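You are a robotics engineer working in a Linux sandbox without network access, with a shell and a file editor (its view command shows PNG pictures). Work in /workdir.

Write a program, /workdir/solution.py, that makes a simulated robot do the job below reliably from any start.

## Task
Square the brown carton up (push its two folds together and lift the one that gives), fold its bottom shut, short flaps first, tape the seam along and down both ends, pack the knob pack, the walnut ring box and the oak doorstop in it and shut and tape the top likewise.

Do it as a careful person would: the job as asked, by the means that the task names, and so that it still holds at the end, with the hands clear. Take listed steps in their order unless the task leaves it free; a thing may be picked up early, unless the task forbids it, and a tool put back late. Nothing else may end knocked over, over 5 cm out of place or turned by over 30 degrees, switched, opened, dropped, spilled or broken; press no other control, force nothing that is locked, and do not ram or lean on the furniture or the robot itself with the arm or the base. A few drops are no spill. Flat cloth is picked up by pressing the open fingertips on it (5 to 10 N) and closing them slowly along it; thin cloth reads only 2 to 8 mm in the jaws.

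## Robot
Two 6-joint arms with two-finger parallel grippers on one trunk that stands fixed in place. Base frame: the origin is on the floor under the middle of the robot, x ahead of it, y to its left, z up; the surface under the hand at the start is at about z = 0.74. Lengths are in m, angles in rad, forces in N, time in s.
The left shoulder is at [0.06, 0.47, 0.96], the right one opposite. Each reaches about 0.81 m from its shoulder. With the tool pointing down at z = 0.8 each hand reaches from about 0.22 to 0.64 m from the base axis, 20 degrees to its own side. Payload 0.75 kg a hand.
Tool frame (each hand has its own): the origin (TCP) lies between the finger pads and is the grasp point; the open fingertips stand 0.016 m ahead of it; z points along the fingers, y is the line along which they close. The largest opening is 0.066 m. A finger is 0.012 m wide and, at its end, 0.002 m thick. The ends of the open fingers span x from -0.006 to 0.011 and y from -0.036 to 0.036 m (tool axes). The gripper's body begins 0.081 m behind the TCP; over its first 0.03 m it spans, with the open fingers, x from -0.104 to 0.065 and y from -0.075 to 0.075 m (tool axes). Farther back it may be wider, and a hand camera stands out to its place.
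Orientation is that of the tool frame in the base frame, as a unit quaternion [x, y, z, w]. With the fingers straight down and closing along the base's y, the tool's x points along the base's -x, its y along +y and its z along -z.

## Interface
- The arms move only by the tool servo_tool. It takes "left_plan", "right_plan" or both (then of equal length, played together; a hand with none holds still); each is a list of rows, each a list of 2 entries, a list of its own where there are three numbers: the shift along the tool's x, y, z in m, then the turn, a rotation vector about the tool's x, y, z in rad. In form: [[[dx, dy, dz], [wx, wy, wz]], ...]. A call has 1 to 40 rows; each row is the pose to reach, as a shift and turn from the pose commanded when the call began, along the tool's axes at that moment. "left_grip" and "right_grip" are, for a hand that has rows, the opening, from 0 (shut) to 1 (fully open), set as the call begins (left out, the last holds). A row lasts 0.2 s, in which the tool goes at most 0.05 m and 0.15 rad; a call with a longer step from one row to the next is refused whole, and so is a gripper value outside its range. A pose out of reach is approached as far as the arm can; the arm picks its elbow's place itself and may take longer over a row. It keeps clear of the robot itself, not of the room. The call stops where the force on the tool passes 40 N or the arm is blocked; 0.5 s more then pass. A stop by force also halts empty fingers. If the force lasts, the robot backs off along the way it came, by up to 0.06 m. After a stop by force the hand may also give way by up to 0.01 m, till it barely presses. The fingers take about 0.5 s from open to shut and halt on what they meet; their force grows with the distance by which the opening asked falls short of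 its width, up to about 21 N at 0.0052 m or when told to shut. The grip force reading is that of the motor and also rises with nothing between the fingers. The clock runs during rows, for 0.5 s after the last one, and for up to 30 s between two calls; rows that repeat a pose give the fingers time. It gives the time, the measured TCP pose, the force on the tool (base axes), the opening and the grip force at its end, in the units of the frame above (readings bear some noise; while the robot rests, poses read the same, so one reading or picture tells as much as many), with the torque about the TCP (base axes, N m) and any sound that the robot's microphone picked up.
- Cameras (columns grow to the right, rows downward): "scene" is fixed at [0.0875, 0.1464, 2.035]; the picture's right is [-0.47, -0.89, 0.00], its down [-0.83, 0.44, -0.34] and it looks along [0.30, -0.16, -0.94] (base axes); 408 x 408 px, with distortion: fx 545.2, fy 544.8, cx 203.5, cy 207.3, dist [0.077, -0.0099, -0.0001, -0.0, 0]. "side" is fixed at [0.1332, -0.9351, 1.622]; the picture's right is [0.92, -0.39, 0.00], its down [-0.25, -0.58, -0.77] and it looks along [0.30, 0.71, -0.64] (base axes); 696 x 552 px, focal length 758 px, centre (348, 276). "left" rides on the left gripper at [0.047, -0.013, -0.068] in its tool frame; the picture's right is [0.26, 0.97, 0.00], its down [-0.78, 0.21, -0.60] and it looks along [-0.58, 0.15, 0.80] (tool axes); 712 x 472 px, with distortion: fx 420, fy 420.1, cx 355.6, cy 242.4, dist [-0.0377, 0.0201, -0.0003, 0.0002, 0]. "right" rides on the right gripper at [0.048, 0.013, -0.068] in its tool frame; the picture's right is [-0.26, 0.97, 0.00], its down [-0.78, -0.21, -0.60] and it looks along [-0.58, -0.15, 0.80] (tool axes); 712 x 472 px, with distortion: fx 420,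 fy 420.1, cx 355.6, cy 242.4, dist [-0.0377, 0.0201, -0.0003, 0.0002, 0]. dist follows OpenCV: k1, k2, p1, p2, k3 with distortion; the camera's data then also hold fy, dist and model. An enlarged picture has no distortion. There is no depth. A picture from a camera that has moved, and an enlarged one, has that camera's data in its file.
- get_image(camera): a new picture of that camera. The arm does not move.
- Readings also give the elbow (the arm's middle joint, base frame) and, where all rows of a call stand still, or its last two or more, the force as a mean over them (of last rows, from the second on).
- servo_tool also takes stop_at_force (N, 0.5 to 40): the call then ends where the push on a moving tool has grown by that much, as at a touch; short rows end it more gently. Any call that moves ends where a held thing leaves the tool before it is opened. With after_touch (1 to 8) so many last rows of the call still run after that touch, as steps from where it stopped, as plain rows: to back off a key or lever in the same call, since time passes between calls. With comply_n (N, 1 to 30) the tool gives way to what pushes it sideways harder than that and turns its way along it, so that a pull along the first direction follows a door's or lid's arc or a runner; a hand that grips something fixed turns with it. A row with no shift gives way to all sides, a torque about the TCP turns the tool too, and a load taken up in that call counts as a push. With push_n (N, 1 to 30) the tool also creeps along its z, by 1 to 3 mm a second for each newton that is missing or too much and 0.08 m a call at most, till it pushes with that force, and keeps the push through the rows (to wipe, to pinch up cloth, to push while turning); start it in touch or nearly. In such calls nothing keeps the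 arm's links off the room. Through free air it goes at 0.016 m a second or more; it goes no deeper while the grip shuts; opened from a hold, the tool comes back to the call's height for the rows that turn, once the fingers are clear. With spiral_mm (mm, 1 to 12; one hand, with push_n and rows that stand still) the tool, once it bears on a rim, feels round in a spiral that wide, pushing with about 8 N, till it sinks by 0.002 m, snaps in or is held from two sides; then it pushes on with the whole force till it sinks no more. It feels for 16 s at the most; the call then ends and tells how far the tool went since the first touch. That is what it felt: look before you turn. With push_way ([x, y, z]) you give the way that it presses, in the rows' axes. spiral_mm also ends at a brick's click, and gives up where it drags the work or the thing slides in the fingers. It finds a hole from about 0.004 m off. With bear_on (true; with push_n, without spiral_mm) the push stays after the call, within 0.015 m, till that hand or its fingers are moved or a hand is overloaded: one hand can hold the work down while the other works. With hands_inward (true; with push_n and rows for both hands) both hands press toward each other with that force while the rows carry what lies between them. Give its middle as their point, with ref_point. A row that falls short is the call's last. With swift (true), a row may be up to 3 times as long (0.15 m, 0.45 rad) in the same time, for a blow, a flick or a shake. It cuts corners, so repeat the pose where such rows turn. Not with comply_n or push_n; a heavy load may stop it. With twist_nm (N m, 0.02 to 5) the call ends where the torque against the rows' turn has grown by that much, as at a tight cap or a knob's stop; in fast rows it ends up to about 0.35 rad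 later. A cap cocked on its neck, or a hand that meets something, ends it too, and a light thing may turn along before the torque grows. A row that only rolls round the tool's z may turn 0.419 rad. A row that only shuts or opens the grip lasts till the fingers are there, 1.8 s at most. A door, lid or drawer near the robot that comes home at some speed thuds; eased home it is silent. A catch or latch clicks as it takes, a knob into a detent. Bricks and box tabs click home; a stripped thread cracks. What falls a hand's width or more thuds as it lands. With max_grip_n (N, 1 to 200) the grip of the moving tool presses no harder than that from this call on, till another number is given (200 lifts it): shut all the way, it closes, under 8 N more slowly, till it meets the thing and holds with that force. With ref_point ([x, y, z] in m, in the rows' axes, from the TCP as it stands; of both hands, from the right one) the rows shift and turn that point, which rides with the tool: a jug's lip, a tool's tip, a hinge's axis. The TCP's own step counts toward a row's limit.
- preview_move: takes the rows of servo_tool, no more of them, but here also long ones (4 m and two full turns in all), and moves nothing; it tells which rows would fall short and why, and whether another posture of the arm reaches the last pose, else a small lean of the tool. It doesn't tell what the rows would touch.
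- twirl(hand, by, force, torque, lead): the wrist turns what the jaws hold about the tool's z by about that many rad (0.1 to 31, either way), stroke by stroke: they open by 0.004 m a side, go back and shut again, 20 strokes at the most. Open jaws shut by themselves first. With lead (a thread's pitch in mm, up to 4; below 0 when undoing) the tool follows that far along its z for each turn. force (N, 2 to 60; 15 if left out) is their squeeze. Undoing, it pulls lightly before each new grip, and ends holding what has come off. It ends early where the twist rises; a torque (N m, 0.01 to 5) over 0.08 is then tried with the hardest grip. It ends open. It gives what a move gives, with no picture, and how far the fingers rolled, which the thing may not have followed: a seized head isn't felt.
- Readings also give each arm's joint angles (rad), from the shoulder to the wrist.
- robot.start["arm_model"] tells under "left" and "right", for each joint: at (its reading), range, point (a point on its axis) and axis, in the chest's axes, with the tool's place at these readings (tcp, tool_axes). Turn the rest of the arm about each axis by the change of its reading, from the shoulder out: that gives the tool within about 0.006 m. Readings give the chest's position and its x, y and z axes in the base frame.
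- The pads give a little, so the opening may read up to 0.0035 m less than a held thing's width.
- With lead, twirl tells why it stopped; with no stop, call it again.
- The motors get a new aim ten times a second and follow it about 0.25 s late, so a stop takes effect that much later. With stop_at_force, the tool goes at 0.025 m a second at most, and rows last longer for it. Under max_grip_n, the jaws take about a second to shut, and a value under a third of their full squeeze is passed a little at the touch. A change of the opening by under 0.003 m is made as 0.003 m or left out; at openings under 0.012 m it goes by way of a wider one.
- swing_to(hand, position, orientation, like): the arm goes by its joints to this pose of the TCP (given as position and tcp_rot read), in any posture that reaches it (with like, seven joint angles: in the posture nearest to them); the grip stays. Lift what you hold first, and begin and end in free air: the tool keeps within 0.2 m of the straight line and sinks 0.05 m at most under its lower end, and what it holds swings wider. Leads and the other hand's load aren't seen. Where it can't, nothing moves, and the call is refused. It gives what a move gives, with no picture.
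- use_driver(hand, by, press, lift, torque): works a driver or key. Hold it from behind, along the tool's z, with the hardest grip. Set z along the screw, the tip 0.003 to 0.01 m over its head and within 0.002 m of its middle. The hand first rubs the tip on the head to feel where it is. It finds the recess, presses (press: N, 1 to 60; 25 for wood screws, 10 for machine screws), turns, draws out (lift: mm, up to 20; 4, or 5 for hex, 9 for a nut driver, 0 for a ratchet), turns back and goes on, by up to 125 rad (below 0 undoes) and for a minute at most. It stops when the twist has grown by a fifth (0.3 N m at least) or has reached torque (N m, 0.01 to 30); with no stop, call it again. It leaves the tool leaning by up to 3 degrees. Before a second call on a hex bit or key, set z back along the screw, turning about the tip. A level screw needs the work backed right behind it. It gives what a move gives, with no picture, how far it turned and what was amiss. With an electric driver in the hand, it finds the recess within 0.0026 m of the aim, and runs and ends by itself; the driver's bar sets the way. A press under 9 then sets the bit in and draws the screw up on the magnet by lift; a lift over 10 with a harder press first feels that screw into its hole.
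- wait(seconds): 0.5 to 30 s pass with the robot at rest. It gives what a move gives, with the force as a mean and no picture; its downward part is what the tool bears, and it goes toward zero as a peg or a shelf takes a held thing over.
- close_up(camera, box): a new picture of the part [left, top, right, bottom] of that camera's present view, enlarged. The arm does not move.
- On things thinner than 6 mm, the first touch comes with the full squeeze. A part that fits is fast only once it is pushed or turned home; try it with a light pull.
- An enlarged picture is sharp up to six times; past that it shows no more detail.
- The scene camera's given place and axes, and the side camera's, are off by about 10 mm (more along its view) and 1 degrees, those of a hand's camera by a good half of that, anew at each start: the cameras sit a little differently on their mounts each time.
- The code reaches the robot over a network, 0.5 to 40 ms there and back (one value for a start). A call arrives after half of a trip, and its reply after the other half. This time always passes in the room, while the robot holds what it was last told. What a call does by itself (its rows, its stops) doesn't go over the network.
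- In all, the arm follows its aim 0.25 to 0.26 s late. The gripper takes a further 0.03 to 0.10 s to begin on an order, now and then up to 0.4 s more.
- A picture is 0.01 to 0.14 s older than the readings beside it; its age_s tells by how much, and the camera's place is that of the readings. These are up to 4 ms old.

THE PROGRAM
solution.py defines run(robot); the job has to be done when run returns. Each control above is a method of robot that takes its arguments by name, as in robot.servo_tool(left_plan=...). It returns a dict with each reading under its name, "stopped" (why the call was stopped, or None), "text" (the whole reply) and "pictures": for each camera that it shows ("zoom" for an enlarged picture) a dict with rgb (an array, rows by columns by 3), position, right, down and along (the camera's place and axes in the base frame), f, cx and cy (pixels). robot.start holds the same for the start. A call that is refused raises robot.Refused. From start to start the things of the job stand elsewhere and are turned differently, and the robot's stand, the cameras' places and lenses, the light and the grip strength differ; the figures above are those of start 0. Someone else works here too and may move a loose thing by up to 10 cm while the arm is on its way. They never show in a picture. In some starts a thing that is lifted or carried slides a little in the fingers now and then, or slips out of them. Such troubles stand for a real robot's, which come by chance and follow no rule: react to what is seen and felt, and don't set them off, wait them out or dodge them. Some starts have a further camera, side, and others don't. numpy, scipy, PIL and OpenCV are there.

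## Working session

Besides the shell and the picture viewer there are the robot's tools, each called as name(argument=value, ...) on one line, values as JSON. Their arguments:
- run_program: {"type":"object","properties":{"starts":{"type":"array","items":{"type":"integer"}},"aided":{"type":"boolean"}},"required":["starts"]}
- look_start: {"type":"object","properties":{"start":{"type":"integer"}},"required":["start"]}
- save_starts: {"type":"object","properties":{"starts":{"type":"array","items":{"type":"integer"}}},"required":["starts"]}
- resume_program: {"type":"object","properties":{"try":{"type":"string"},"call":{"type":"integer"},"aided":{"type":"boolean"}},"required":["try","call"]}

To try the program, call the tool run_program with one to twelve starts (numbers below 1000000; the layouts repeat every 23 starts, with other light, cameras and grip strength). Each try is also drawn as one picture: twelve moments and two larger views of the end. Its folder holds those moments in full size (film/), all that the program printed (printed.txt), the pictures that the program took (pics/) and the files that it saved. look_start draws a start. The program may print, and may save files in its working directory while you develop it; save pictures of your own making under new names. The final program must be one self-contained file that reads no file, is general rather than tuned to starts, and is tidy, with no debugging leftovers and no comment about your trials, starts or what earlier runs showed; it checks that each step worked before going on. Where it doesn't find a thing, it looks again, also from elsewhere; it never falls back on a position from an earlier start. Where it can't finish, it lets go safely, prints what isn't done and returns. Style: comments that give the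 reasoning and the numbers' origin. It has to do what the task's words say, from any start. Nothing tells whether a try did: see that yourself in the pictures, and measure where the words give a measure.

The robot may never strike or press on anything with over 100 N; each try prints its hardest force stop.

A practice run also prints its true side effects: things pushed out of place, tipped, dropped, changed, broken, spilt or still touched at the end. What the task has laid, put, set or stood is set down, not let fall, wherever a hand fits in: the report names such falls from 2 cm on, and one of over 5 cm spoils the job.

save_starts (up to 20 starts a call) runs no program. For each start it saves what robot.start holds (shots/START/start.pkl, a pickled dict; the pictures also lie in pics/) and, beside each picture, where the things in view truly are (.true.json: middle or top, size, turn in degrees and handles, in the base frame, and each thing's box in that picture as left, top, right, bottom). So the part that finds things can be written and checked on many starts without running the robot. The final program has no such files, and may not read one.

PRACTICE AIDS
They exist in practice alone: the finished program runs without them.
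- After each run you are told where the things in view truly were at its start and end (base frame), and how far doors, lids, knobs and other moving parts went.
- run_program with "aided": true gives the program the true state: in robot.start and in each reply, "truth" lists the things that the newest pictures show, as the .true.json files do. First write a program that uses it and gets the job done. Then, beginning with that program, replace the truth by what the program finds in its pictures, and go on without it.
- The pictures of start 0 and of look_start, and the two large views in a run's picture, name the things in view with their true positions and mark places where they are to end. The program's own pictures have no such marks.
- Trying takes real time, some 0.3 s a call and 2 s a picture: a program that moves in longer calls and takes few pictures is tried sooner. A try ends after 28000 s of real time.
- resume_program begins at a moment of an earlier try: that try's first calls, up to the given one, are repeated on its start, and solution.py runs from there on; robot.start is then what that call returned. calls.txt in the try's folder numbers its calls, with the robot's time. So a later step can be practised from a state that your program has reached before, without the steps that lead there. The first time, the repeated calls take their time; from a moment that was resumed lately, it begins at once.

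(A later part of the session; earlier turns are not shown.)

```bash
cd /workdir && cat src/a_core.py
```

```text
"""Squares up a flat carton, shuts and tapes its bottom, packs three things, shuts and tapes its top.

Lengths are in metres. Poses are 4 x 4 matrices; a hand's pose is that of the point between its
fingertips, with the tool's axes. Joint angles are in radians, all other angles in degrees.
"""
import itertools

import cv2
import numpy as np
from scipy.optimize import least_squares
from scipy.spatial.transform import Rotation

TABLE = 0.74        # height of the table top; both hands feel for it, which ties all heights to it
TIP = 0.016         # the fingertips stand this far ahead of the TCP
FULL_OPEN = 0.066


class Failed(Exception):
    """A step did not have the effect that it should have."""


# ---------------------------------------------------------------------------------------- geometry

def shift(x=0.0, y=0.0, z=0.0):
    pose = np.eye(4)
    pose[:3, 3] = x, y, z
    return pose


def motion(offset, rotvec):
    pose = shift(*offset)
    pose[:3, :3] = cv2.Rodrigues(np.asarray(rotvec, float))[0]
    return pose


def turn_x(angle):
    return motion((0, 0, 0), (np.radians(angle), 0, 0))


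def turn_y(angle):
    return motion((0, 0, 0), (0, np.radians(angle), 0))


def turn_z(angle):
    return motion((0, 0, 0), (0, 0, np.radians(angle)))


def on_table(x, y, yaw=0.0):
    return shift(x, y, TABLE) @ turn_z(yaw)


def yaw_of(pose):
    return np.degrees(np.arctan2(pose[1, 0], pose[0, 0]))


def rotvec_of(pose):
    return Rotation.from_matrix(pose[:3, :3]).as_rotvec()


def place(pose, points):
    return np.asarray(points, float) @ pose[:3, :3].T + pose[:3, 3]


def blend(a, b, share):
    """The pose that lies the given share of the way from a to b."""
    pose = a @ motion((0, 0, 0), share * rotvec_of(inv(a) @ b))
    pose[:3, 3] = a[:3, 3] + share * (b[:3, 3] - a[:3, 3])
    return pose


def distance(a, b):
    """How far apart two poses are, as a length and as an angle in radians."""
    return norm(a[:3, 3] - b[:3, 3]), norm(rotvec_of(inv(a) @ b))


def wrap(angle, period=360.0):
    return (angle + period / 2) % period - period / 2


def sin(angle):
    return np.sin(np.radians(angle))


def cos(angle):
    return np.cos(np.radians(angle))


def block(xs, ys, zs):
    """The corners of a block; its bounds are given in millimetres."""
    return np.array(list(itertools.product(xs, ys, zs)), float) / 1000


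inv, norm = np.linalg.inv, np.linalg.norm
DOWN = turn_y(180)  # fingers down and closing along y; the bulky side of the hand points to +x
LEVEL = np.eye(3)[:2]


# -------------------------------------------------------------------------------------------- arms

# The hand as convex solids, measured in pictures of it: finger rail, camera, bulky side, wrist.
HAND_BODY = [block((-21, 21), (-80, 80), (-122, -95)), block((22, 65), (-26, 26), (-113, -88)),
             block((-125, -22), (-22, 22), (-160, -113)), block((-35, 35), (-35, 35), (-230, -120))]


def fingers(width):
    """The last 45 mm of both fingers, which taper to their tips, as measured in pictures."""
    one = np.vstack([block((-1.4, 8.5), (0.2, 1.3), (0,)), block((-18.3, 17.2), (5.1, 21.5), (-45,))])
    return [(one + (0, width / 2, 0)) * (1, side, 1) for side in (1, -1)]


def whole_fingers(width, start=0.0):
    """Both fingers, generously, from a distance behind their tips up to the rail."""
    one = np.vstack([block((-3 - 0.4 * start, 10 + 0.3 * start), (-1, 3 + 0.5 * start), (1 - start,)),
                     block((-30, 30), (-1, 38), (-70, -95))])
    return [(one + (0, width / 2, 0)) * (1, side, 1) for side in (1, -1)]


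def hand_at(pose, width):
    return [place(pose, part) for part in HAND_BODY + whole_fingers(width)]


HAND_POINTS = np.vstack(hand_at(np.eye(4), FULL_OPEN))


class Arm:
    """One arm's kinematics, with the errors of its readings: an offset for each joint and a shift."""

    # Link lengths, and the upper arm's built-in bend, as robot.start["arm_model"] has them.
    UPPER, FORE, HAND, BEND = 0.3059, 0.3000, 0.1997 + TIP, 0.1974
    STIFFNESS = np.array([72, 225, 220, 95, 140, 30])   # N m per rad, from the joints' lag under known loads

    def __init__(self, name, start):
        self.name = name
        self.side = 1 if name == "left" else -1
        model = start["arm_model"][name]
        self.shoulder = np.add(model["point"][1], start["chest position"])
        self.limits = np.delete(model["range"], 2, axis=0) + (0.02, -0.02)  # joint 3 is a dummy
        self.errors = np.zeros(9)
        self.load = []      # what the hand holds, as solids in its own frame
        self.read(start)
        self.rebase()

    def read(self, reply):
        self.joints = np.delete(reply[self.name + "_joint angles"], 2)
        turned = Rotation.from_quat(reply[self.name + "_tcp_rot"]).as_rotvec()
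        self.reading = motion(reply[self.name + "_position"], turned) @ shift(z=TIP)
        self.width = reply[self.name + "_grip_width"]

    def rebase(self):
        """Takes the measured pose for the commanded one, as the robot does after a stop."""
        self.command = self.reading
        self.aim_at(self.joints)

    def aim_at(self, posture):
        self.goal, self.posture = self.actual(posture), posture
        self.lead = np.zeros(3)     # how far the command has to lie beyond the goal for the hand to get there
        self.force = np.zeros(3)    # what the fingertips are to push with at the goal

    def leaning(self, lean, roll):
        """The hand's attitude, leaning out to its own side. At a roll of 90 its bulky side is outward, at -90 inward."""
        return turn_x(-self.side * lean) @ turn_z(self.side * roll) @ DOWN

    def nominal(self, joints):
        waist, upper, elbow, roll, pitch, spin = np.degrees(joints)
        base = shift(*self.shoulder) @ turn_z(-self.side * waist)
        wrist = (base @ turn_y(upper + np.degrees(self.BEND)) @ shift(z=self.UPPER)
                 @ turn_y(elbow - 90 - np.degrees(self.BEND)) @ shift(x=self.FORE))
        return (wrist @ turn_x(-self.side * roll) @ turn_y(pitch) @ turn_x(-self.side * spin)
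                @ turn_y(90) @ shift(z=self.HAND))

    def actual(self, joints, errors=None):
        errors = self.errors if errors is None else errors
        return shift(*errors[6:]) @ self.nominal(joints + errors[:6])

    @property
    def pose(self):
        return self.actual(self.joints) @ inv(self.nominal(self.joints)) @ self.reading

    def give(self, joints, force):
        """How far the soft joints must be commanded past a posture for the fingertips to push with a force."""
        if not force.any():
            return 0.0
        jacobian = [(self.nominal(joints + step) - self.nominal(joints))[:3, 3] / 1e-5 for step in 1e-5 * np.eye(6)]
        return jacobian @ force / self.STIFFNESS

    def solids(self):
        """The whole arm as convex solids, a little too large, for telling what it hides."""
        pose, bulk = self.pose, block(*[(-48, 48)] * 3)
        waist, upper = np.degrees(self.joints[:2])
        elbow = place(shift(*self.shoulder) @ turn_z(-self.side * waist) @ turn_y(upper + np.degrees(self.BEND)),
                      (0, 0, self.UPPER))
        links = itertools.pairwise([self.shoulder, elbow, place(pose, (0, 0, -self.HAND))])
        return [np.vstack([bulk + a, bulk + b]) for a, b in links] + hand_at(pose, self.width)

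    def wrist(self, pose):
        return pose[:3, 3] - self.HAND * pose[:3, 2] - self.errors[6:] - self.shoulder

    def solutions(self, pose):
        """Both postures (as they would be read) for a pose; one beyond reach gives the stretched arm."""
        wrist = self.wrist(pose)
        span = min(norm(wrist), self.UPPER + self.FORE - 0.004)
        azimuth, rise = np.arctan2(wrist[1], wrist[0]), np.arcsin(wrist[2] / norm(wrist))
        at_shoulder = np.arccos((self.UPPER ** 2 + span ** 2 - self.FORE ** 2) / (2 * self.UPPER * span))
        at_wrist = np.arcsin(np.sin(at_shoulder) * self.UPPER / self.FORE)
        upper, droop = np.pi / 2 - rise - at_shoulder - self.BEND, at_wrist - rise
        rest = inv(turn_z(np.degrees(azimuth)) @ turn_y(np.degrees(droop))) @ pose @ turn_y(-90)
        found = []
        for flip in (1, -1):
            roll = np.arctan2(flip * rest[1, 0], -flip * rest[2, 0])
            spin = np.arctan2(flip * rest[0, 1], flip * rest[0, 2])
            joints = np.array([-self.side * azimuth, upper, droop + np.pi / 2 - upper, -self.side * roll,
                               flip * np.arccos(np.clip(rest[0, 0], -1, 1)), -self.side * spin])
            found.append(wrap(joints - self.errors[:6], 2 * np.pi))
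        return found

    def follow(self, poses, posture, slack=0.012):
        """The postures that lead through neighbouring poses from the given one on."""
        path = []
        for pose in poses:
            turns = [wrap(joints - posture, 2 * np.pi) for joints in self.solutions(pose)]
            posture = np.clip(posture + min(turns, key=norm), *self.limits.T)
            short, askew = distance(self.actual(posture), pose)
            if short > slack or askew > 10 * slack:
                raise Failed(f"the {self.name} arm does not reach {np.round(pose[:3, 3], 3)}")
            path.append(posture)
        return path

    def posture_for(self, poses):
        """The posture from which the arm gets through all poses farthest from its joints' ends, or None."""
        if max(norm(self.wrist(pose)) for pose in poses) > self.UPPER + self.FORE - 0.008:
            return None
        dense = [poses[0]] + interpolate({self: poses[0]}, {self: poses}, 0.03, 0.2)[self]
        best, best_room = None, -np.inf
        for first in self.solutions(poses[0]):
            try:
                path = np.array(self.follow(dense, first, slack=0.002))
            except Failed:
                continue
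            room = min((path - self.limits[:, 0])[:, 3:].min(), (self.limits[:, 1] - path)[:, 3:].min())
            if room > best_room:
                best, best_room = path[0], room
        return best

    def parked(self, wrist):
        """The arm drawn in high and to its own side, out of the scene camera's view of the work."""
        return np.r_[-0.7, -0.65, 2.2, wrist]

    def route(self, end, obstacles):
        """Postures up to `end`, so close to each other that the robot follows the same joint path."""
        def through(*stops):
            return [joints for a, b in itertools.pairwise(stops)
                    for joints in np.linspace(a, b, int(np.abs(b - a).max() / 0.12) + 2)[1:]]

        start = self.posture
        floor = min(TABLE + 0.08, *(self.outline(joints)[:, 2].min() - 0.005 for joints in (start, end)))
        for share in (0, 0.3, 0.6, 1):    # the arm is drawn in no more than it needs to be
            path = through(start, *(joints + share * (self.parked(joints[3:]) - joints) for joints in (start, end)), end)
            if self.stays_clear(path, floor, obstacles):
                break
        return path

    def outline(self, joints):
        return place(self.actual(joints), np.vstack([HAND_POINTS, *self.load]))

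    def stays_clear(self, postures, floor, obstacles=()):
        """Whether hand and load stay above the floor, the robot's stand and upright cylinders, and short of the leaflet."""
        x, y, z = np.vstack([self.outline(joints) for joints in postures]).T
        return (np.all((z > np.where(x < 0.23, 0.85, floor)) & (x < 0.64 + 0.5 * (z - TABLE)))
                and all(np.all((z > top) | (np.hypot(x - cx, y - cy) > radius)) for cx, cy, radius, top in obstacles))


def interpolate(starts, paths, step, turn):
    """Fills in poses, the same number for each arm, so that none is more than a step from the last."""
    dense = {arm: [starts[arm]] for arm in paths}
    for i in range(max(map(len, paths.values()))):
        legs = {arm: (dense[arm][-1], path[min(i, len(path) - 1)]) for arm, path in paths.items()}
        count = max(np.max(np.divide(distance(*leg), (step, turn))) for leg in legs.values())
        count = max(1, int(np.ceil(count - 1e-6)))
        for arm, leg in legs.items():
            dense[arm] += [blend(*leg, (j + 1) / count) for j in range(count)]
    return {arm: poses[1:] for arm, poses in dense.items()}


class Mover:
    """Moves the hands to true poses, in spite of the readings' errors and the soft joints."""

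    def __init__(self, robot):
        self.robot = robot
        self.left, self.right = self.arms = Arm("left", robot.start), Arm("right", robot.start)

    def play(self, postures, grip=None, hold=1, **options):
        """Sends the arms through postures, as rows of tool poses."""
        paths = {arm: [arm.nominal(joints) @ shift(z=-TIP) for joints in path] for arm, path in postures.items()}
        rows = interpolate({arm: arm.command @ shift(z=-TIP) for arm in paths}, paths, 0.048, 0.145)
        rows = {arm: poses + poses[-1:] * hold for arm, poses in rows.items()}
        if grip is not None:
            options.update({arm.name + "_grip": grip[arm] if isinstance(grip, dict) else grip for arm in rows})
        for first in range(0, max(map(len, rows.values())), 40):
            for arm, poses in rows.items():
                steps = [shift(z=TIP) @ inv(arm.command) @ pose for pose in poses[first:first + 40]]
                options[arm.name + "_plan"] = [[s[:3, 3].tolist(), rotvec_of(s).tolist()] for s in steps]
                arm.command = poses[first:first + 40][-1] @ shift(z=TIP)
            reply = self.robot.servo_tool(**options)
            trouble = reply["stopped"] or next((reply[key] for key in reply if "out of reach" in key), None)
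            for arm in self.arms:
                arm.read(reply)
                if reply["stopped"] or any(key.startswith(arm.name) and "out of reach" in key for key in reply):
                    arm.rebase()
            if trouble:
                raise Failed(trouble)

    def move(self, paths, step=0.03, turn=0.12, push=None, **options):
        """Moves straight through true poses; on the way each hand's push changes to the given one, or to none."""
        paths = {arm: path if isinstance(path, list) else [path] for arm, path in paths.items()}
        dense = interpolate({arm: arm.goal for arm in paths}, paths, step, turn)
        postures = {arm: arm.follow([shift(*arm.lead) @ pose for pose in poses], arm.posture)
                    for arm, poses in dense.items()}
        forces = {arm: np.linspace(arm.force, (push or {}).get(arm, np.zeros(3)), len(path) + 1)[1:]
                  for arm, path in postures.items()}
        self.play({arm: [joints + arm.give(joints, force) for joints, force in zip(path, forces[arm])]
                   for arm, path in postures.items()}, **options)
        for arm, poses in dense.items():
            arm.goal, arm.posture, arm.force = poses[-1], postures[arm][-1], forces[arm][-1]

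    def learn(self, arms, axes=np.eye(3), point=(0, 0, 0), within=0.0):
        """Leads from now on by what the hands' point trails along the axes. Returns the arms that trailed."""
        lags = {arm: axes.T @ axes @ (place(arm.goal, point) - place(arm.pose, point)) for arm in arms}
        trailing = [arm for arm in arms if norm(lags[arm]) > within]
        for arm in trailing:
            arm.lead = np.clip(arm.lead + 0.9 * lags[arm], -0.03, 0.03)
        return trailing

    def settle(self, paths, within=0.002, axes=np.eye(3), point=(0, 0, 0), **options):
        """Moves, then corrects along the given axes until the hands' point is where it should be."""
        self.move(paths, **options)
        for _ in range(4):
            trailing = self.learn(paths, axes, point, within)
            if not trailing:
                break
            self.stay(trailing)

    def stay(self, arms, **options):
        self.move({arm: arm.goal for arm in arms}, push={arm: arm.force for arm in arms}, **options)

    def grip(self, arms, width):
        self.stay(arms, grip=min(width / FULL_OPEN, 1.0), hold=3)

    def rise(self, arms, height, **options):
        self.move({arm: shift(z=height) @ arm.goal for arm in arms}, **options)

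    def obstacles(self):
        return []

    def swing(self, postures, **options):
        """Goes joint by joint to postures, by way of the parking place where the direct way is unsafe."""
        for arm, end in postures.items():
            if arm.posture[4] * end[4] < 0:
                self.bend_over(arm, end)
        self.play({arm: arm.route(end, self.obstacles()) for arm, end in postures.items()}, **options)
        for arm, end in postures.items():
            arm.aim_at(end)
            if np.abs(arm.joints - end).max() > 0.5:
                arm.rebase()
                raise Failed(f"the {arm.name} arm ended in another posture")

    def bend_over(self, arm, end):
        """Bends the wrist to its other side. Rows of poses cannot lead through a straight wrist."""
        before, after = (arm.parked((end[3], np.copysign(0.5, joints[4]), end[5])) for joints in (arm.posture, end))
        self.swing({arm: before}, hold=0)
        tcp = arm.nominal(after) @ shift(z=-TIP)
        arm.read(self.robot.swing_to(hand=arm.name, position=tcp[:3, 3].tolist(), like=np.insert(after, 2, 0).tolist(),
                                     orientation=Rotation.from_matrix(tcp[:3, :3]).as_quat().tolist()))
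        arm.command, arm.posture = arm.nominal(after), after

    def approach(self, plans, **options):
        """Swings to the first pose of each plan, in a posture that serves for the whole plan."""
        postures = {arm: arm.posture_for(plan) for arm, plan in plans.items()}
        if any(posture is None for posture in postures.values()):
            raise Failed("the work is out of reach")
        self.swing(postures, **options)

    def park(self, *arms):
        away = {arm: arm.parked(arm.posture[3:]) for arm in arms or self.arms}
        away = {arm: posture for arm, posture in away.items() if np.abs(posture - arm.posture).max() > 0.05}
        if away:
            self.swing(away)
```

```bash
cd /workdir && cat src/b_view.py src/c_cal.py
```

```text
# ---------------------------------------------------------------------------------------- pictures

# The part of the table that the job's things stand on; much of it is bare at any time.
TABLE_PATCH = np.dstack([*np.meshgrid(np.linspace(0.3, 0.6, 60), np.linspace(-0.55, 0.25, 160)),
                         np.full((160, 60), TABLE)])


class View:
    """A picture with its camera; `fix` takes the camera from its reported pose to its true one."""

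    def __init__(self, picture, fix, tint=None, hidden=()):
        self.rgb = cv2.GaussianBlur(picture["rgb"].astype(np.float32), (0, 0), 0.8)
        axes = np.column_stack([picture["right"], picture["down"], picture["along"]])
        self.reported = motion(picture["position"], Rotation.from_matrix(axes).as_rotvec())
        self.pose = fix @ self.reported
        self.focal = np.array([picture["f"], picture.get("fy", picture["f"])])
        self.centre = np.array([picture["cx"], picture["cy"]])
        self.radial = picture.get("dist", (0, 0))[:2]
        self.size = np.array(self.rgb.shape[1::-1])
        self.hidden = [solid for solid in hidden if place(inv(self.pose), solid)[:, 2].min() > 0.02]

        # Log ratios of the channels, taken from those of the grey table, cancel colour cast and shadows.
        red, green, blue = np.log(self.rgb + 8).transpose(2, 0, 1)
        tones = np.dstack([green, red - blue, red - green])
        pixels = self.project(TABLE_PATCH)
        ground = sample(tones, pixels)[self.shows(pixels)]
        ground = ground if len(ground) > 50 else tones[::8, ::8].reshape(-1, 3)
        ground = ground[ground[:, 0] > np.percentile(ground[:, 0], 85) - 0.5]
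        apart = np.abs(ground[:, 1] - (np.percentile(ground[:, 1], 25) if tint is None else tint[0]))
        ground = np.median(ground[apart <= apart.min() + 0.06], axis=0)
        self.tint = ground[1:] if tint is None else tint
        self.light, self.warm, self.red = (tones - np.float32([ground[0], *self.tint])).transpose(2, 0, 1)

    def project(self, points, pose=None):
        local = place(inv(self.pose if pose is None else pose), points)
        flat = local[..., :2] / np.maximum(local[..., 2:], 0.01)
        r2 = np.minimum((flat ** 2).sum(-1, keepdims=True), 2.0)
        return self.centre + self.focal * flat * (1 + self.radial[0] * r2 + self.radial[1] * r2 ** 2)

    def shows(self, pixels, margin=3):
        return np.all((pixels >= margin) & (pixels < self.size - margin), axis=-1)

    def pixel_size(self, point):
        return place(inv(self.pose), point)[..., 2] / self.focal[0]

    def onto(self, points, height):
        """Where the lines of sight through points meet a level plane."""
        rays = points - self.pose[:3, 3]
        return self.pose[:3, 3] + rays * ((height - self.pose[2, 3]) / rays[..., 2:])

    def mask(self, solids):
        """Which pixels lie within the outline of any of the convex solids."""
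        mask = np.zeros(self.rgb.shape[:2], np.uint8)
        for solid in solids:
            cv2.fillConvexPoly(mask, cv2.convexHull(np.int32(self.project(solid) * 16)), 1, shift=4)
        return mask

    def covers(self, solids, pixels):
        return sample(self.mask(solids), pixels[None])[0] > 0


def sample(image, pixels, outside=0.0):
    return cv2.remap(image, pixels.astype(np.float32), None, cv2.INTER_LINEAR, borderValue=outside)


class Edges:
    """Points on the outline of convex solids, each matched to the place nearby where a field drops.

    A field is a picture that is about 1 on the thing looked for and about 0 on the table.
    """

    def __init__(self, view, field, solids, reach, hidden=()):
        corners = np.vstack(solids)
        pixels = view.project(corners)
        scale = view.pixel_size(corners.mean(0))
        shares, normals, start = [], [], 0
        for solid in solids:
            hull = start + cv2.convexHull(pixels[start:start + len(solid)].astype(np.float32),
                                          returnPoints=False).ravel()
            for a, b in zip(hull, np.roll(hull, -1)):
                along = pixels[b] - pixels[a]
                count = min(int(norm(along) * scale / 0.003 + 0.7), 200)
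                for t in (np.arange(count) + 0.5) / max(count, 1):
                    shares.append(np.bincount([a, b], [1 - t, t], len(corners)))
                    normals.append(np.array([along[1], -along[0]]) / norm(along))
            start += len(solid)
        shares, normals = np.array(shares), np.array(normals)
        points = view.project(shares @ corners)
        beside = points + normals * max(0.002 / scale, 3)
        outline = ~view.covers(solids, beside)
        free = outline & view.shows(points, 6) & ~view.covers([*view.hidden, *hidden], beside)
        self.expected, self.in_sight = int(free.sum()), free.sum() / max(outline.sum(), 1)

        # The drop across 3 pixels to either side, at each offset along the outward normal.
        offsets = np.arange(-int(reach / scale) - 5, int(reach / scale) + 6)
        lines = points[:, None] + offsets[:, None] * normals[:, None]
        aside = normals[:, None, ::-1] * (1.5, -1.5)
        profile = sum(sample(field, lines + k * aside, np.nan) for k in (-1, 0, 1)) / 3
        drop = np.nan_to_num(cv2.filter2D(profile, -1, np.array([[1, 2, 2, 0, -2, -2, -1]]) / 5))
        weight = 1 - 0.5 * (offsets / offsets[-1]) ** 2
        best = 4 + np.argmax((drop * weight)[:, 4:-4], axis=1)
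        before, peak, after = (drop[np.arange(len(best)), best + k] for k in (-1, 0, 1))
        keep = free & (peak > 0.2) & (peak >= np.maximum(before, after))
        offset = offsets[best] + 0.5 * (after - before) / np.maximum(2 * peak - before - after, 1e-6)
        self.view, self.scale = view, scale
        self.shares, self.normals = shares[keep], normals[keep]
        self.found = (points + offset[:, None] * normals)[keep]

    def gaps(self, solids, camera=None):
        """How far the solids' outline lies from the edges found, in millimetres."""
        pixels = self.view.project(self.shares @ np.vstack(solids), camera)
        return ((pixels - self.found) * self.normals).sum(1) * self.scale * 1000

    def support(self, solids, within=2.0):
        """The share of the outline that the picture bears out."""
        return (np.abs(self.gaps(solids)) < within).sum() / max(self.expected, 1)


def robust(gaps, scale=1.0):
    """Residuals whose squares level off, so that stray edges have little say."""
    return np.sign(gaps) * scale * np.sqrt(np.log1p((gaps / scale) ** 2))


def fit(views, field, shape, guess, spread, reaches=(0.012, 0.006, 0.003)):
    """Adjusts the numbers that `shape` takes until its outline lies on the pictures' edges.

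    Returns them with the share of the visible outline that agrees and the share that is visible.
    """
    def residuals(steps, scale):
        solids = shape(guess + steps * spread)
        return np.concatenate([steps] + [robust(e.gaps(solids), scale) / scale for e in edges])

    steps = np.zeros(len(guess))
    for reach in reaches:
        edges = [Edges(view, field(view), shape(guess + steps * spread), reach) for view in views]
        steps = least_squares(residuals, steps, args=(300 * reach,), max_nfev=15).x
    found = guess + steps * spread
    support = np.average([e.support(shape(found)) for e in edges], weights=[e.expected + 1 for e in edges])
    return found, support, max(e.in_sight for e in edges)


def search(view, field, solids, centre, extent, yaws, grid=0.003):
    """The best coarse match of solids, given about the origin, within an extent of a centre: (score, x, y, yaw).

    The field should be high within the solids and low in a band around them. The picture is laid out
    on a level plane for this, so that the shape looks much the same everywhere.
    """
    corners = np.vstack(solids)
    height = centre[2] + corners[:, 2].mean()
    half = int((1.15 * norm(view.onto(corners + centre, height)[:, :2] - centre[:2], axis=1).max() + 0.015) / grid)
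    play = np.int32(np.divide(extent, grid))
    xs, ys = np.meshgrid(*(centre[i] + np.arange(-half - play[i], half + play[i] + 1) * grid for i in (0, 1)))
    field = np.where(view.mask(view.hidden), 0.3, np.clip(field, 0, 1)).astype(np.float32)
    flat = sample(field, view.project(np.dstack([xs, ys, np.full_like(xs, height)])), 0.3)
    band = cv2.getStructuringElement(cv2.MORPH_ELLIPSE, (2 * int(0.008 / grid) + 1,) * 2)
    best = (-np.inf,)
    for yaw in yaws:
        mask = np.zeros((2 * half + 1,) * 2, np.float32)
        for solid in solids:
            shadow = view.onto(place(shift(*centre) @ turn_z(yaw), solid), height)[:, :2] - centre[:2]
            cv2.fillConvexPoly(mask, cv2.convexHull(np.int32((shadow / grid + half) * 16)), 1, shift=4)
        around = cv2.dilate(mask, band) - mask
        scores = cv2.matchTemplate(flat, mask / mask.sum() - around / around.sum(), cv2.TM_CCORR)
        _, top, _, spot = cv2.minMaxLoc(scores)
        best = max(best, (top, *(centre[:2] + (spot - play) * grid), yaw))
    return best


# ------------------------------------------------------------------------------------- calibration

def darkness(view):
    """The field of the black fingers: the brightest colour channel, on a log scale, from the picture's median."""
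    bright = np.log(view.rgb.max(2) + 15)
    return 1.4 * (np.median(bright) - bright)


class Rig(Mover):
    """The arms and the cameras, measured against each other and against the table."""

    # The errors to be expected, after the robot's description: joint offsets and shift; a camera's pose.
    ARM_SPREAD = np.r_[np.radians([0.5, 0.5, 0.5, 2.5, 2.5, 2.5]), [0.006] * 3]
    CAMERA_SPREAD = np.r_[[0.010] * 3, [np.radians(1.0)] * 3]

    def __init__(self, robot):
        super().__init__(robot)
        self.scene_fix, self.tints = np.eye(4), {}
        self.scene = View(robot.start["pictures"]["scene"], self.scene_fix)
        self.mounts = {arm: np.eye(4) for arm in self.arms}
        self.sightings, self.touches, self.unknowns = [], [], np.zeros(24)

    def view(self, camera, picture, fix):
        view = View(picture, fix, self.tints.get(camera), self.left.solids() + self.right.solids())
        self.tints[camera] = view.tint
        return view

    def overview(self):
        return self.view("scene", self.robot.get_image(camera="scene")["pictures"]["scene"], self.scene_fix)

    def zoom(self, point, size):
        """An enlarged scene picture of a square of the given size about a point."""
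        half = min(size / 2 / self.scene.pixel_size(point), self.scene.size.min() / 2)
        u, v = np.clip(self.scene.project(point), half, self.scene.size - half)
        box = [int(round(edge)) for edge in (u - half, v - half, u + half, v + half)]
        return self.view("scene", self.robot.close_up(camera="scene", box=box)["pictures"]["zoom"], self.scene_fix)

    def hand_view(self, arm):
        picture = self.robot.get_image(camera=arm.name)["pictures"][arm.name]
        view = self.view(arm.name, picture, arm.pose @ self.mounts[arm] @ inv(arm.reading))
        view.hidden += [place(arm.pose, np.vstack([tip, tip[:4] + 1.3 * (tip[4:] - tip[:4])]))
                        for tip in fingers(arm.width)]
        return view

    def calibrate(self):
        """Shows each hand to the scene camera in ten postures and to its own camera, and solves for all errors."""
        self.swing({arm: arm.parked(arm.posture[3:]) for arm in self.arms}, grip=1.0)
        backdrop = self.overview()
        for arm in self.arms:
            self.approach({arm: [shift(0.31, arm.side * 0.1 - 0.1, 0.86) @ DOWN]}, hold=2)
            self.measure_mount(arm)
            for posture in self.showing_postures(arm, backdrop):
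                self.swing({arm: posture}, hold=2)
                view = self.zoom(place(arm.pose, (0, 0, -0.02)), 0.2)
                self.sightings.append((arm, arm.joints, inv(arm.nominal(arm.joints)) @ arm.reading, view))
            self.park(arm)
        if self.solve(coarse=True) < 0.5:
            raise Failed("the fingertips are not seen where the arms put them")

    def measure_mount(self, arm):
        """The fingers seem displaced in the hand's own picture by just what its camera is off."""
        def displaced(x):
            return shift(*eye) @ motion(x[:3], x[3:]) @ shift(*-eye)

        view = self.hand_view(arm)
        eye = place(inv(arm.pose), view.pose[:3, 3])
        view.hidden = [place(arm.pose, root) for root in whole_fingers(FULL_OPEN, 30)]
        tips = [np.vstack([tip[:4], tip[:4] + 0.9 * (tip[4:] - tip[:4])]) for tip in fingers(FULL_OPEN)]
        found, support, _ = fit([view], darkness, lambda x: [place(arm.pose @ displaced(x), tip) for tip in tips],
                                np.zeros(6), 0.6 * self.CAMERA_SPREAD, (0.015, 0.008, 0.004, 0.002))
        if support > 0.6:
            self.mounts[arm] = inv(displaced(found))

    @staticmethod
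    def showing_postures(arm, backdrop):
        """Widely spread postures, with the wrist bent either way, that show the fingertips against a light ground."""
        light = cv2.erode(backdrop.light, np.ones((9, 9)))
        spread = np.random.default_rng(0)
        last = arm.posture
        for branch, leans in [(0, (10, 40)), (0, (40, 70))] * 3 + [(1, (65, 95)), (1, (30, 80))] * 2:
            for _ in range(1500):
                x, y, z = spread.uniform((0.28, -0.18, 0.82), (0.52, 0.22, 0.96))
                azimuth, lean, roll = spread.uniform((-50, leans[0], -180), (90, leans[1], 180))
                pose = (shift(x, arm.side * y - 0.04, z) @ turn_z(arm.side * azimuth) @ turn_x(-arm.side * lean)
                        @ DOWN @ turn_z(roll))
                tips = backdrop.project(place(pose, np.vstack(fingers(FULL_OPEN))))
                if not backdrop.shows(tips, 20).all() or sample(light, tips[None]).min() < -0.5:
                    continue
                posture = arm.solutions(pose)[branch]
                if (np.all((posture > arm.limits[:, 0] + 0.2) & (posture < arm.limits[:, 1] - 0.2))
                        and distance(arm.actual(posture), pose)[0] < 0.001 and abs(posture[4]) > 0.4
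                        and norm((posture - last)[3:]) > 0.9 and arm.stays_clear([posture], TABLE + 0.08)
                        and not backdrop.covers([place(pose, part) for part in HAND_BODY], tips).any()):
                    last = posture
                    yield posture
                    break

    def solve(self, coarse=False):
        """Fits arms and scene camera to the sightings and touches. Returns the share of edges that agree."""
        def unpack(x):
            eye = self.scene.reported[:3, 3]
            errors = {arm: x[6 + 9 * i:15 + 9 * i] * self.ARM_SPREAD for i, arm in enumerate(self.arms)}
            step = x[:6] * self.CAMERA_SPREAD
            return shift(*eye) @ motion(step[:3], step[3:]) @ shift(*-eye), errors

        def poses(records, errors):
            return [arm.actual(joints, errors[arm]) @ trim for arm, joints, trim, *_ in records]

        def residuals(x, scale):
            fix, errors = unpack(x)
            seen = [robust(e.gaps([place(pose, tips)], fix @ e.view.reported), scale) / scale
                    for e, pose in zip(edges, poses(self.sightings, errors))]
            felt = [(place(pose, np.vstack(fingers(0)))[:, 2].min() - TABLE) / 0.0003
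                    for pose in poses(self.touches, errors)]
            return np.concatenate([*seen, felt, x])

        tips = np.vstack(fingers(FULL_OPEN))
        for scale in [4.0] * coarse + [1.5, 0.8]:
            fix, errors = unpack(self.unknowns)
            edges = []
            for (*_, view), pose in zip(self.sightings, poses(self.sightings, errors)):
                view.pose, view.hidden = fix @ view.reported, []
                if scale > 2:   # at first the fingers may be centimetres from where they are expected
                    about = [place(pose, tip) - pose[:3, 3] for tip in fingers(FULL_OPEN)]
                    match = search(view, darkness(view), about, pose[:3, 3], (0.05, 0.05), [0], grid=0.002)
                    pose = shift(*(match[1:3] - pose[:2, 3])) @ pose
                edges.append(Edges(view, darkness(view), [place(pose, tip) for tip in fingers(FULL_OPEN)], 0.005,
                                   [place(pose, part) for part in HAND_BODY + whole_fingers(FULL_OPEN, 42)]))
            self.unknowns = least_squares(residuals, self.unknowns, args=(scale,), max_nfev=25).x
        self.scene_fix, errors = unpack(self.unknowns)
        self.scene.pose = self.scene_fix @ self.scene.reported
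        for arm in self.arms:
            arm.errors = errors[arm]
            arm.goal = shift(*-arm.lead) @ arm.actual(arm.posture)
        return np.mean([e.support([place(pose, tips)], 1.0) for e, pose in zip(edges, poses(self.sightings, errors))])
```

```bash
cd /workdir && cat src/d_things.py src/e_look.py src/f_items.py
```

```text
# ------------------------------------------------------------------------------------------ things

# The carton, measured in pictures: half its length and width to the middle of the board, and so on.
HALF_LENGTH, HALF_WIDTH, WALL, FLAP, BOARD = 0.097, 0.067, 0.096, 0.066, 0.0035
HALF_FLAT = 0.1613


def card(view):
    return np.minimum(view.warm, 0.6) / 0.35


def white_or_blue(view):
    return np.clip(view.light, -0.1, 0.25) / 0.35 + np.clip(-view.warm, 0, 0.6) / 0.4


class Thing:
    """Something on the table. Its state is x, y and yaw, followed by whatever else its shape takes."""

    def __init__(self, name, shape, period, state=(0.46, -0.02, 0.0), spread=(), field=card, area=(0.2, 0.3)):
        self.name, self.period, self.field = name, period, field
        self.shape = shape if callable(shape) else lambda: shape
        self.state, self.spread = np.array(state, float), np.r_[0.02, 0.02, 10.0, spread]
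        self.home, self.area = np.r_[state[:2], TABLE], area     # where to search: a centre and its extent
        self.size = 2 * norm(np.vstack(self.shape(*state[3:]))[:, :2], axis=1).max()
        self.seen = False

    @property
    def pose(self):
        return on_table(*self.state[:3])

    @property
    def middle(self):
        return np.vstack(self.solids()).mean(0)

    def solids(self, state=None):
        state = self.state if state is None else state
        return [place(on_table(*state[:3]), solid) for solid in self.shape(*state[3:])]


class Item(Thing):
    """A thing to pack. It is taken across its y; `off_centre` is how far along its x a grip is still safe."""

    def __init__(self, name, solid, period, off_centre, field=card):
        super().__init__(name, [solid], period, field=field)
        self.width, self.height, self.off_centre = np.ptp(solid[:, 1]), solid[:, 2].max(), off_centre

    def grip(self, turn, along, tilt):
        """A hand's pose in the item's frame, with the fingertips 10 mm below its top."""
        return turn_z(turn) @ shift(along, 0, self.height - 0.010) @ turn_y(-tilt) @ DOWN @ shift(x=-0.0035)


def make_items():
    """In the order of packing. The doorstop's +x is its tall end."""
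    wedge = np.vstack([block((-55,), (-19, 19), (0, 4)), block((35, 50), (-19, 19), (34,)),
                       block((55,), (-19, 19), (0, 28))])
    return [Item("knob pack", block((-47.5, 47.5), (-25, 25), (0, 32)), 180, 0.033, white_or_blue),
            Item("oak doorstop", wedge, 360, 0.040),
            Item("walnut ring box", block((-27, 27), (-27, 27), (0, 38)), 90, 0.012)]


def cylinder(x, y, radius, zs):
    return np.array([(x + radius * cos(a), y + radius * sin(a), z) for a in range(0, 360, 15) for z in zs]) / 1000


# The tape gun as it lies, its nose toward +x: the roll, the handle, and the middle of the roller.
GUN_SHAPE = [cylinder(38, 9, 54, (3, 53)),
             np.vstack([block((-152, -22), (-28.5, -5.5), (16, 42)), block((-152, -22), (-24, -10), (9, 49))])]
ROLLER = np.array([0.141, -0.050, 0.029])

# Flat, the carton's x runs from the fold that stays down to the one that gives; +y is its top.
FLAT_SHAPE = [block((-161.3, 161.3), (-48, 48), (0, 9)), block((-157.6, 157.6), (-114, 114), (0, 9))]


def lying_shape(angle):
    """The carton lying on a long wall, with its short walls at an angle to that; the origin is under that wall."""
    base = block((-98.5, 98.5), (-114, 114), (0,))
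    return [np.vstack([base, base + (0.134 * cos(angle), 0, 0.134 * sin(angle) + BOARD)])]


def standing_shape(rim):
    """The standing carton, with x along the seam, as a function of its shear and of its upper flaps' angles.

    A flap stands upright at 0 degrees and is shut at 90.
    """
    def shape(shear, *flaps):
        askew = np.array([[1, 0, 0], [sin(shear), cos(shear), 0], [0, 0, 1]])
        solids = [block((-98.7, 98.7), (-68.7, 68.7), (0, 1000 * rim + 2))]
        for turn, out, half, angle in zip((0, 180, 90, 270), (97, 97, 67, 67), (63, 63, 93, 93), flaps):
            solids.append(place(turn_z(turn) @ shift(out / 1000, 0, rim) @ turn_y(-angle),
                                block((-1.7, 1.7), (-half, half), (0, 1000 * FLAP))))
        return [solid @ askew for solid in solids]
    return shape


class Plan:
    """The table seen from above as a grid of 4 mm cells, for telling what is in the way."""

    CELL, ORIGIN, SHAPE = 0.004, np.array([0.1, -0.7]), (300, 175)

    @classmethod
    def points(cls):
        rows, columns = np.indices(cls.SHAPE)
        return np.dstack([cls.ORIGIN + cls.CELL * np.dstack([columns, rows]), np.full(cls.SHAPE, TABLE)])

    @classmethod
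    def covered(cls, solids, below=0.045, margin=0.0):
        """The cells under those parts of convex solids that are lower than `below` over the table."""
        cells = np.zeros(cls.SHAPE, np.uint8)
        for solid in solids:
            low, high = solid[solid[:, 2] < TABLE + below], solid[solid[:, 2] >= TABLE + below, None]
            if len(low):
                cuts = low + (high - low) * (TABLE + below - low[:, 2:]) / (high[..., 2:] - low[:, 2:])
                outline = (np.vstack([low, *cuts])[:, :2] - cls.ORIGIN) / cls.CELL
                cv2.fillConvexPoly(cells, cv2.convexHull(np.int32(outline * 16)), 1, shift=4)
        return cv2.distanceTransform(1 - cells, cv2.DIST_L2, 3) <= margin / cls.CELL


class Watcher(Rig):
    """Finds the things and keeps track of them."""

    def __init__(self, robot):
        super().__init__(robot)
        self.carton = Thing("carton", FLAT_SHAPE, 180, (0.43, -0.15, 0.0))
        self.gun = Thing("tape gun", GUN_SHAPE, 360, (0.46, -0.46, 0.0), area=(0.13, 0.18))
        self.items = make_items()     # those not yet packed

    def obstacles(self):
        top = np.vstack(self.carton.solids())[:, 2].max()
        return [(*self.carton.state[:2], self.carton.size / 2 + 0.03, top + 0.02)] if top > TABLE + 0.05 else []

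    def others(self, thing):
        return [solid for other in (self.carton, self.gun, *self.items) if other.seen and other is not thing
                for solid in other.solids()]

    def match(self, thing, views, state):
        """Takes the state that fits the pictures best near a given one, if they bear it out."""
        for view in views:
            view.hidden = view.hidden + self.others(thing)
        state, support, in_sight = fit(views, thing.field, thing.solids, state, thing.spread)
        self.note(thing, views, state, support, in_sight)
        if support < 0.6 or in_sight < 0.3:
            return False
        thing.state, thing.seen = state, True
        return True

    def note(self, *args):
        pass

    def close_view(self, thing, state):
        return self.zoom(np.vstack(thing.solids(state)).mean(0), 1.15 * thing.size + 0.08)

    def search_in(self, thing, view, centre, extent):
        field = thing.field(view) * (1 - view.mask(self.others(thing)))
        yaws = thing.state[2] + np.arange(-thing.period / 2, thing.period / 2, 5 if thing.size > 0.2 else 10)
        _, *found = search(view, field, thing.shape(*thing.state[3:]), centre, extent, yaws)
        return np.r_[found, thing.state[3:]]

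    def find(self, thing):
        """Looks where the thing was, then all over the table from above, then from both hands."""
        if thing.seen and self.match(thing, [self.close_view(thing, thing.state)], thing.state):
            return
        self.park()
        state = self.search_in(thing, self.zoom(thing.home, 0.75), thing.home, thing.area)
        if self.match(thing, [self.close_view(thing, state)], state):
            return
        outlooks = [(self.left, 0.12), (self.right, -0.12), (self.right, -0.45), (self.right, -0.33)]
        for arm, y in sorted(outlooks, key=lambda outlook: abs(outlook[1] - thing.state[1]))[:3]:
            self.approach({arm: [shift(0.28, y, 1.0) @ DOWN]}, grip=1.0, hold=2)
            view = self.hand_view(arm)
            state = self.search_in(thing, view, np.array([0.46, y, TABLE]), (0.2, 0.2))
            self.park(arm)
            if self.match(thing, [view], state):
                return
        thing.seen = False
        raise Failed(f"the {thing.name} is not to be seen")

    def close_in(self, thing, plan, by_hand=False, **options):
        """Brings the hands to the first poses of plan() and looks again, as somebody may have moved the thing."""
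        for _ in range(4):
            paths, before = plan(), thing.pose
            self.approach(paths, hold=2, **options)
            views = [self.hand_view(arm) for arm in paths] if by_hand else [self.close_view(thing, thing.state)]
            if self.match(thing, views, thing.state) and np.all(np.less(distance(before, thing.pose), (0.015, 0.2))):
                return
            self.park()
            self.find(thing)
        raise Failed(f"the {thing.name} is not where the hands go for it")


# ------------------------------------------------------------------------------------ moving items

PACK_TILT = 24      # lifts the hand's bulky side over the carton's standing flap


class Handler(Watcher):
    """Picks the items up and sets them aside."""

    def survey(self):
        """Finds everything, and which part of the table is there to set things on."""
        for thing in (self.carton, self.gun, *self.items):
            self.find(thing)
        self.park()
        view, points = self.overview(), Plan.points()
        pixels = view.project(points)
        # The floor beyond the table is far darker than any shadow, the stands behind it are whiter.
        light, warm = sample(view.light, pixels, -9.0), sample(view.warm, pixels)
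        bare = (light > -0.7) & (light < 0.25) & (np.abs(warm) < 0.2)
        bare |= sample(cv2.dilate(view.mask(self.others(None)), np.ones((7, 7))), pixels) > 0
        bare = cv2.morphologyEx(np.uint8(bare), cv2.MORPH_CLOSE, np.ones((5, 5)))
        self.table = (cv2.erode(bare, np.ones((3, 3))) > 0) & (np.abs(points[..., 0] - 0.447) < 0.165)

    @staticmethod
    def over(hand):
        """A pose short of a grip, from which the hand's camera sees what is to be gripped."""
        return shift(z=0.02) @ hand @ shift(0.02, 0, -0.05)

    def can_work(self, arm, hand, item, blocked):
        """Whether the arm gets down to a grip on the table, with room for the opened fingers."""
        posture = arm.posture_for([hand, self.over(hand)])
        return (posture is not None and arm.stays_clear([posture], TABLE, self.obstacles())
                and not (Plan.covered(hand_at(hand, item.width + 0.012), 0.04) & blocked).any())

    def in_the_way_of(self, item):
        return Plan.covered([solid for solid in self.others(item) if solid[:, 2].max() > TABLE + 0.015], 1.0)

    def packing_grips(self, item, pose, blocked):
        """Each (arm, grip, lean) by which an item at a pose can be taken for packing."""
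        for arm, turn in itertools.product(self.arms, range(0, 360, item.period)):
            grip = item.grip(turn, item.off_centre, PACK_TILT)
            if self.can_work(arm, pose @ grip, item, blocked):
                yield arm, grip, np.eye(4)

    def any_grips(self, item, blocked):
        """All other ways to take it. To lean sideways tips the item a little, but reaches farther."""
        for lean, tilt, arm, turn in itertools.product((0, 15, -15), (20, 0, 40, -20, -40), self.arms,
                                                       range(0, 360, min(item.period, 180))):
            grip = item.grip(turn, 0.03 * cos(turn) if item.period == 360 else 0, tilt)
            axis = shift(*grip[:3, 3]) @ turn_z(turn)
            if self.can_work(arm, item.pose @ axis @ turn_x(lean) @ inv(axis) @ grip, item, blocked):
                yield arm, grip, axis @ turn_x(lean) @ inv(axis)

    def free_spots(self, item, zone):
        """Poses for the item on the table, outside the zone and clear of all else; the remotest first."""
        free = np.uint8(self.table & ~zone & ~Plan.covered(self.others(item), 1.0, 0.018))
        points, spots = Plan.points(), []
        for yaw in range(0, 360, 30):
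            corners = place(turn_z(yaw), item.shape()[0])[:, :2] / Plan.CELL + 17
            footprint = cv2.fillConvexPoly(np.zeros((35, 35), np.uint8), cv2.convexHull(np.int32(corners + 0.5)), 1)
            spots += [(x, y, yaw) for x, y, _ in points[::2, ::2][cv2.erode(free, footprint)[::2, ::2] > 0]]
        return [on_table(*spot) for spot in sorted(spots, key=lambda spot: -spot[0] - abs(spot[1]))]

    def pick(self, item, choose):
        """Takes the item up in the way that choose() names, (arm, grip, lean, ...), and returns that way."""
        def plan():
            way[:] = choose()
            hand = item.pose @ way[2] @ way[1]
            return {way[0]: [self.over(hand), hand]}

        way = []
        self.close_in(item, plan, by_hand=True, grip=1.0)
        arm, hand = way[0], item.pose @ way[2] @ way[1]
        self.settle({arm: shift(z=0.022) @ hand}, grip=min(1.0, (item.width + 0.014) / FULL_OPEN))
        self.settle({arm: hand}, step=0.01)
        self.grip([arm], 0)
        self.move({arm: [shift(z=0.025) @ hand, self.over(hand)]}, step=0.015)
        item.seen = False
        if abs(arm.width - item.width + 0.002) > 0.005:
            raise Failed(f"the {item.name} is not in the hand")
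        arm.load = [place(inv(way[1]), solid) for solid in item.shape()]
        return way

    def set_aside(self, item, zones):
        """Moves the item out of as many of the zones as can be, to where it can be taken for packing if possible."""
        def choose():
            blocked = self.in_the_way_of(item)
            grips = [*self.packing_grips(item, item.pose, blocked), *self.any_grips(item, blocked)]
            for count in range(len(zones), 0, -1):
                spots = self.free_spots(item, np.any(zones[:count], axis=0))
                for fussy, spot in itertools.product((True, False), spots):
                    if not fussy or any(self.packing_grips(item, spot, blocked)):
                        for way in grips:
                            if self.can_work(way[0], spot @ way[1], item, blocked):
                                return *way, spot
            raise Failed(f"there is no room for the {item.name}")

        arm, grip, _, spot = self.pick(item, choose)
        self.approach({arm: [self.over(spot @ grip), spot @ grip]})
        self.settle({arm: shift(z=0.022) @ spot @ grip}, within=0.003)
        self.move({arm: spot @ grip}, step=0.008, push={arm: (0, 0, -2)})
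        self.grip([arm], item.width + 0.014)
        arm.load = []
        self.move({arm: [shift(z=0.025) @ spot @ grip, self.over(spot @ grip)]})
        item.state, item.seen = np.r_[spot[:2, 3], yaw_of(spot)], True
        self.park(arm)

    def make_room(self, needed, later=()):
        """Clears the items from under the solids of the next step, and if possible from those of later ones."""
        zones = [Plan.covered(solids, margin=0.016) for solids in (needed, later)]
        for _ in range(8):
            for item in self.items:
                self.find(item)
            inside = [item for item in self.items if (Plan.covered(item.solids(), margin=0) & Plan.covered(needed, margin=0.008)).any()]
            if not inside:
                return
            self.attempt(self.set_aside, max(inside, key=lambda item: item.state[1]), zones, tries=1, quietly=True)
        raise Failed("the items are still in the way")
```

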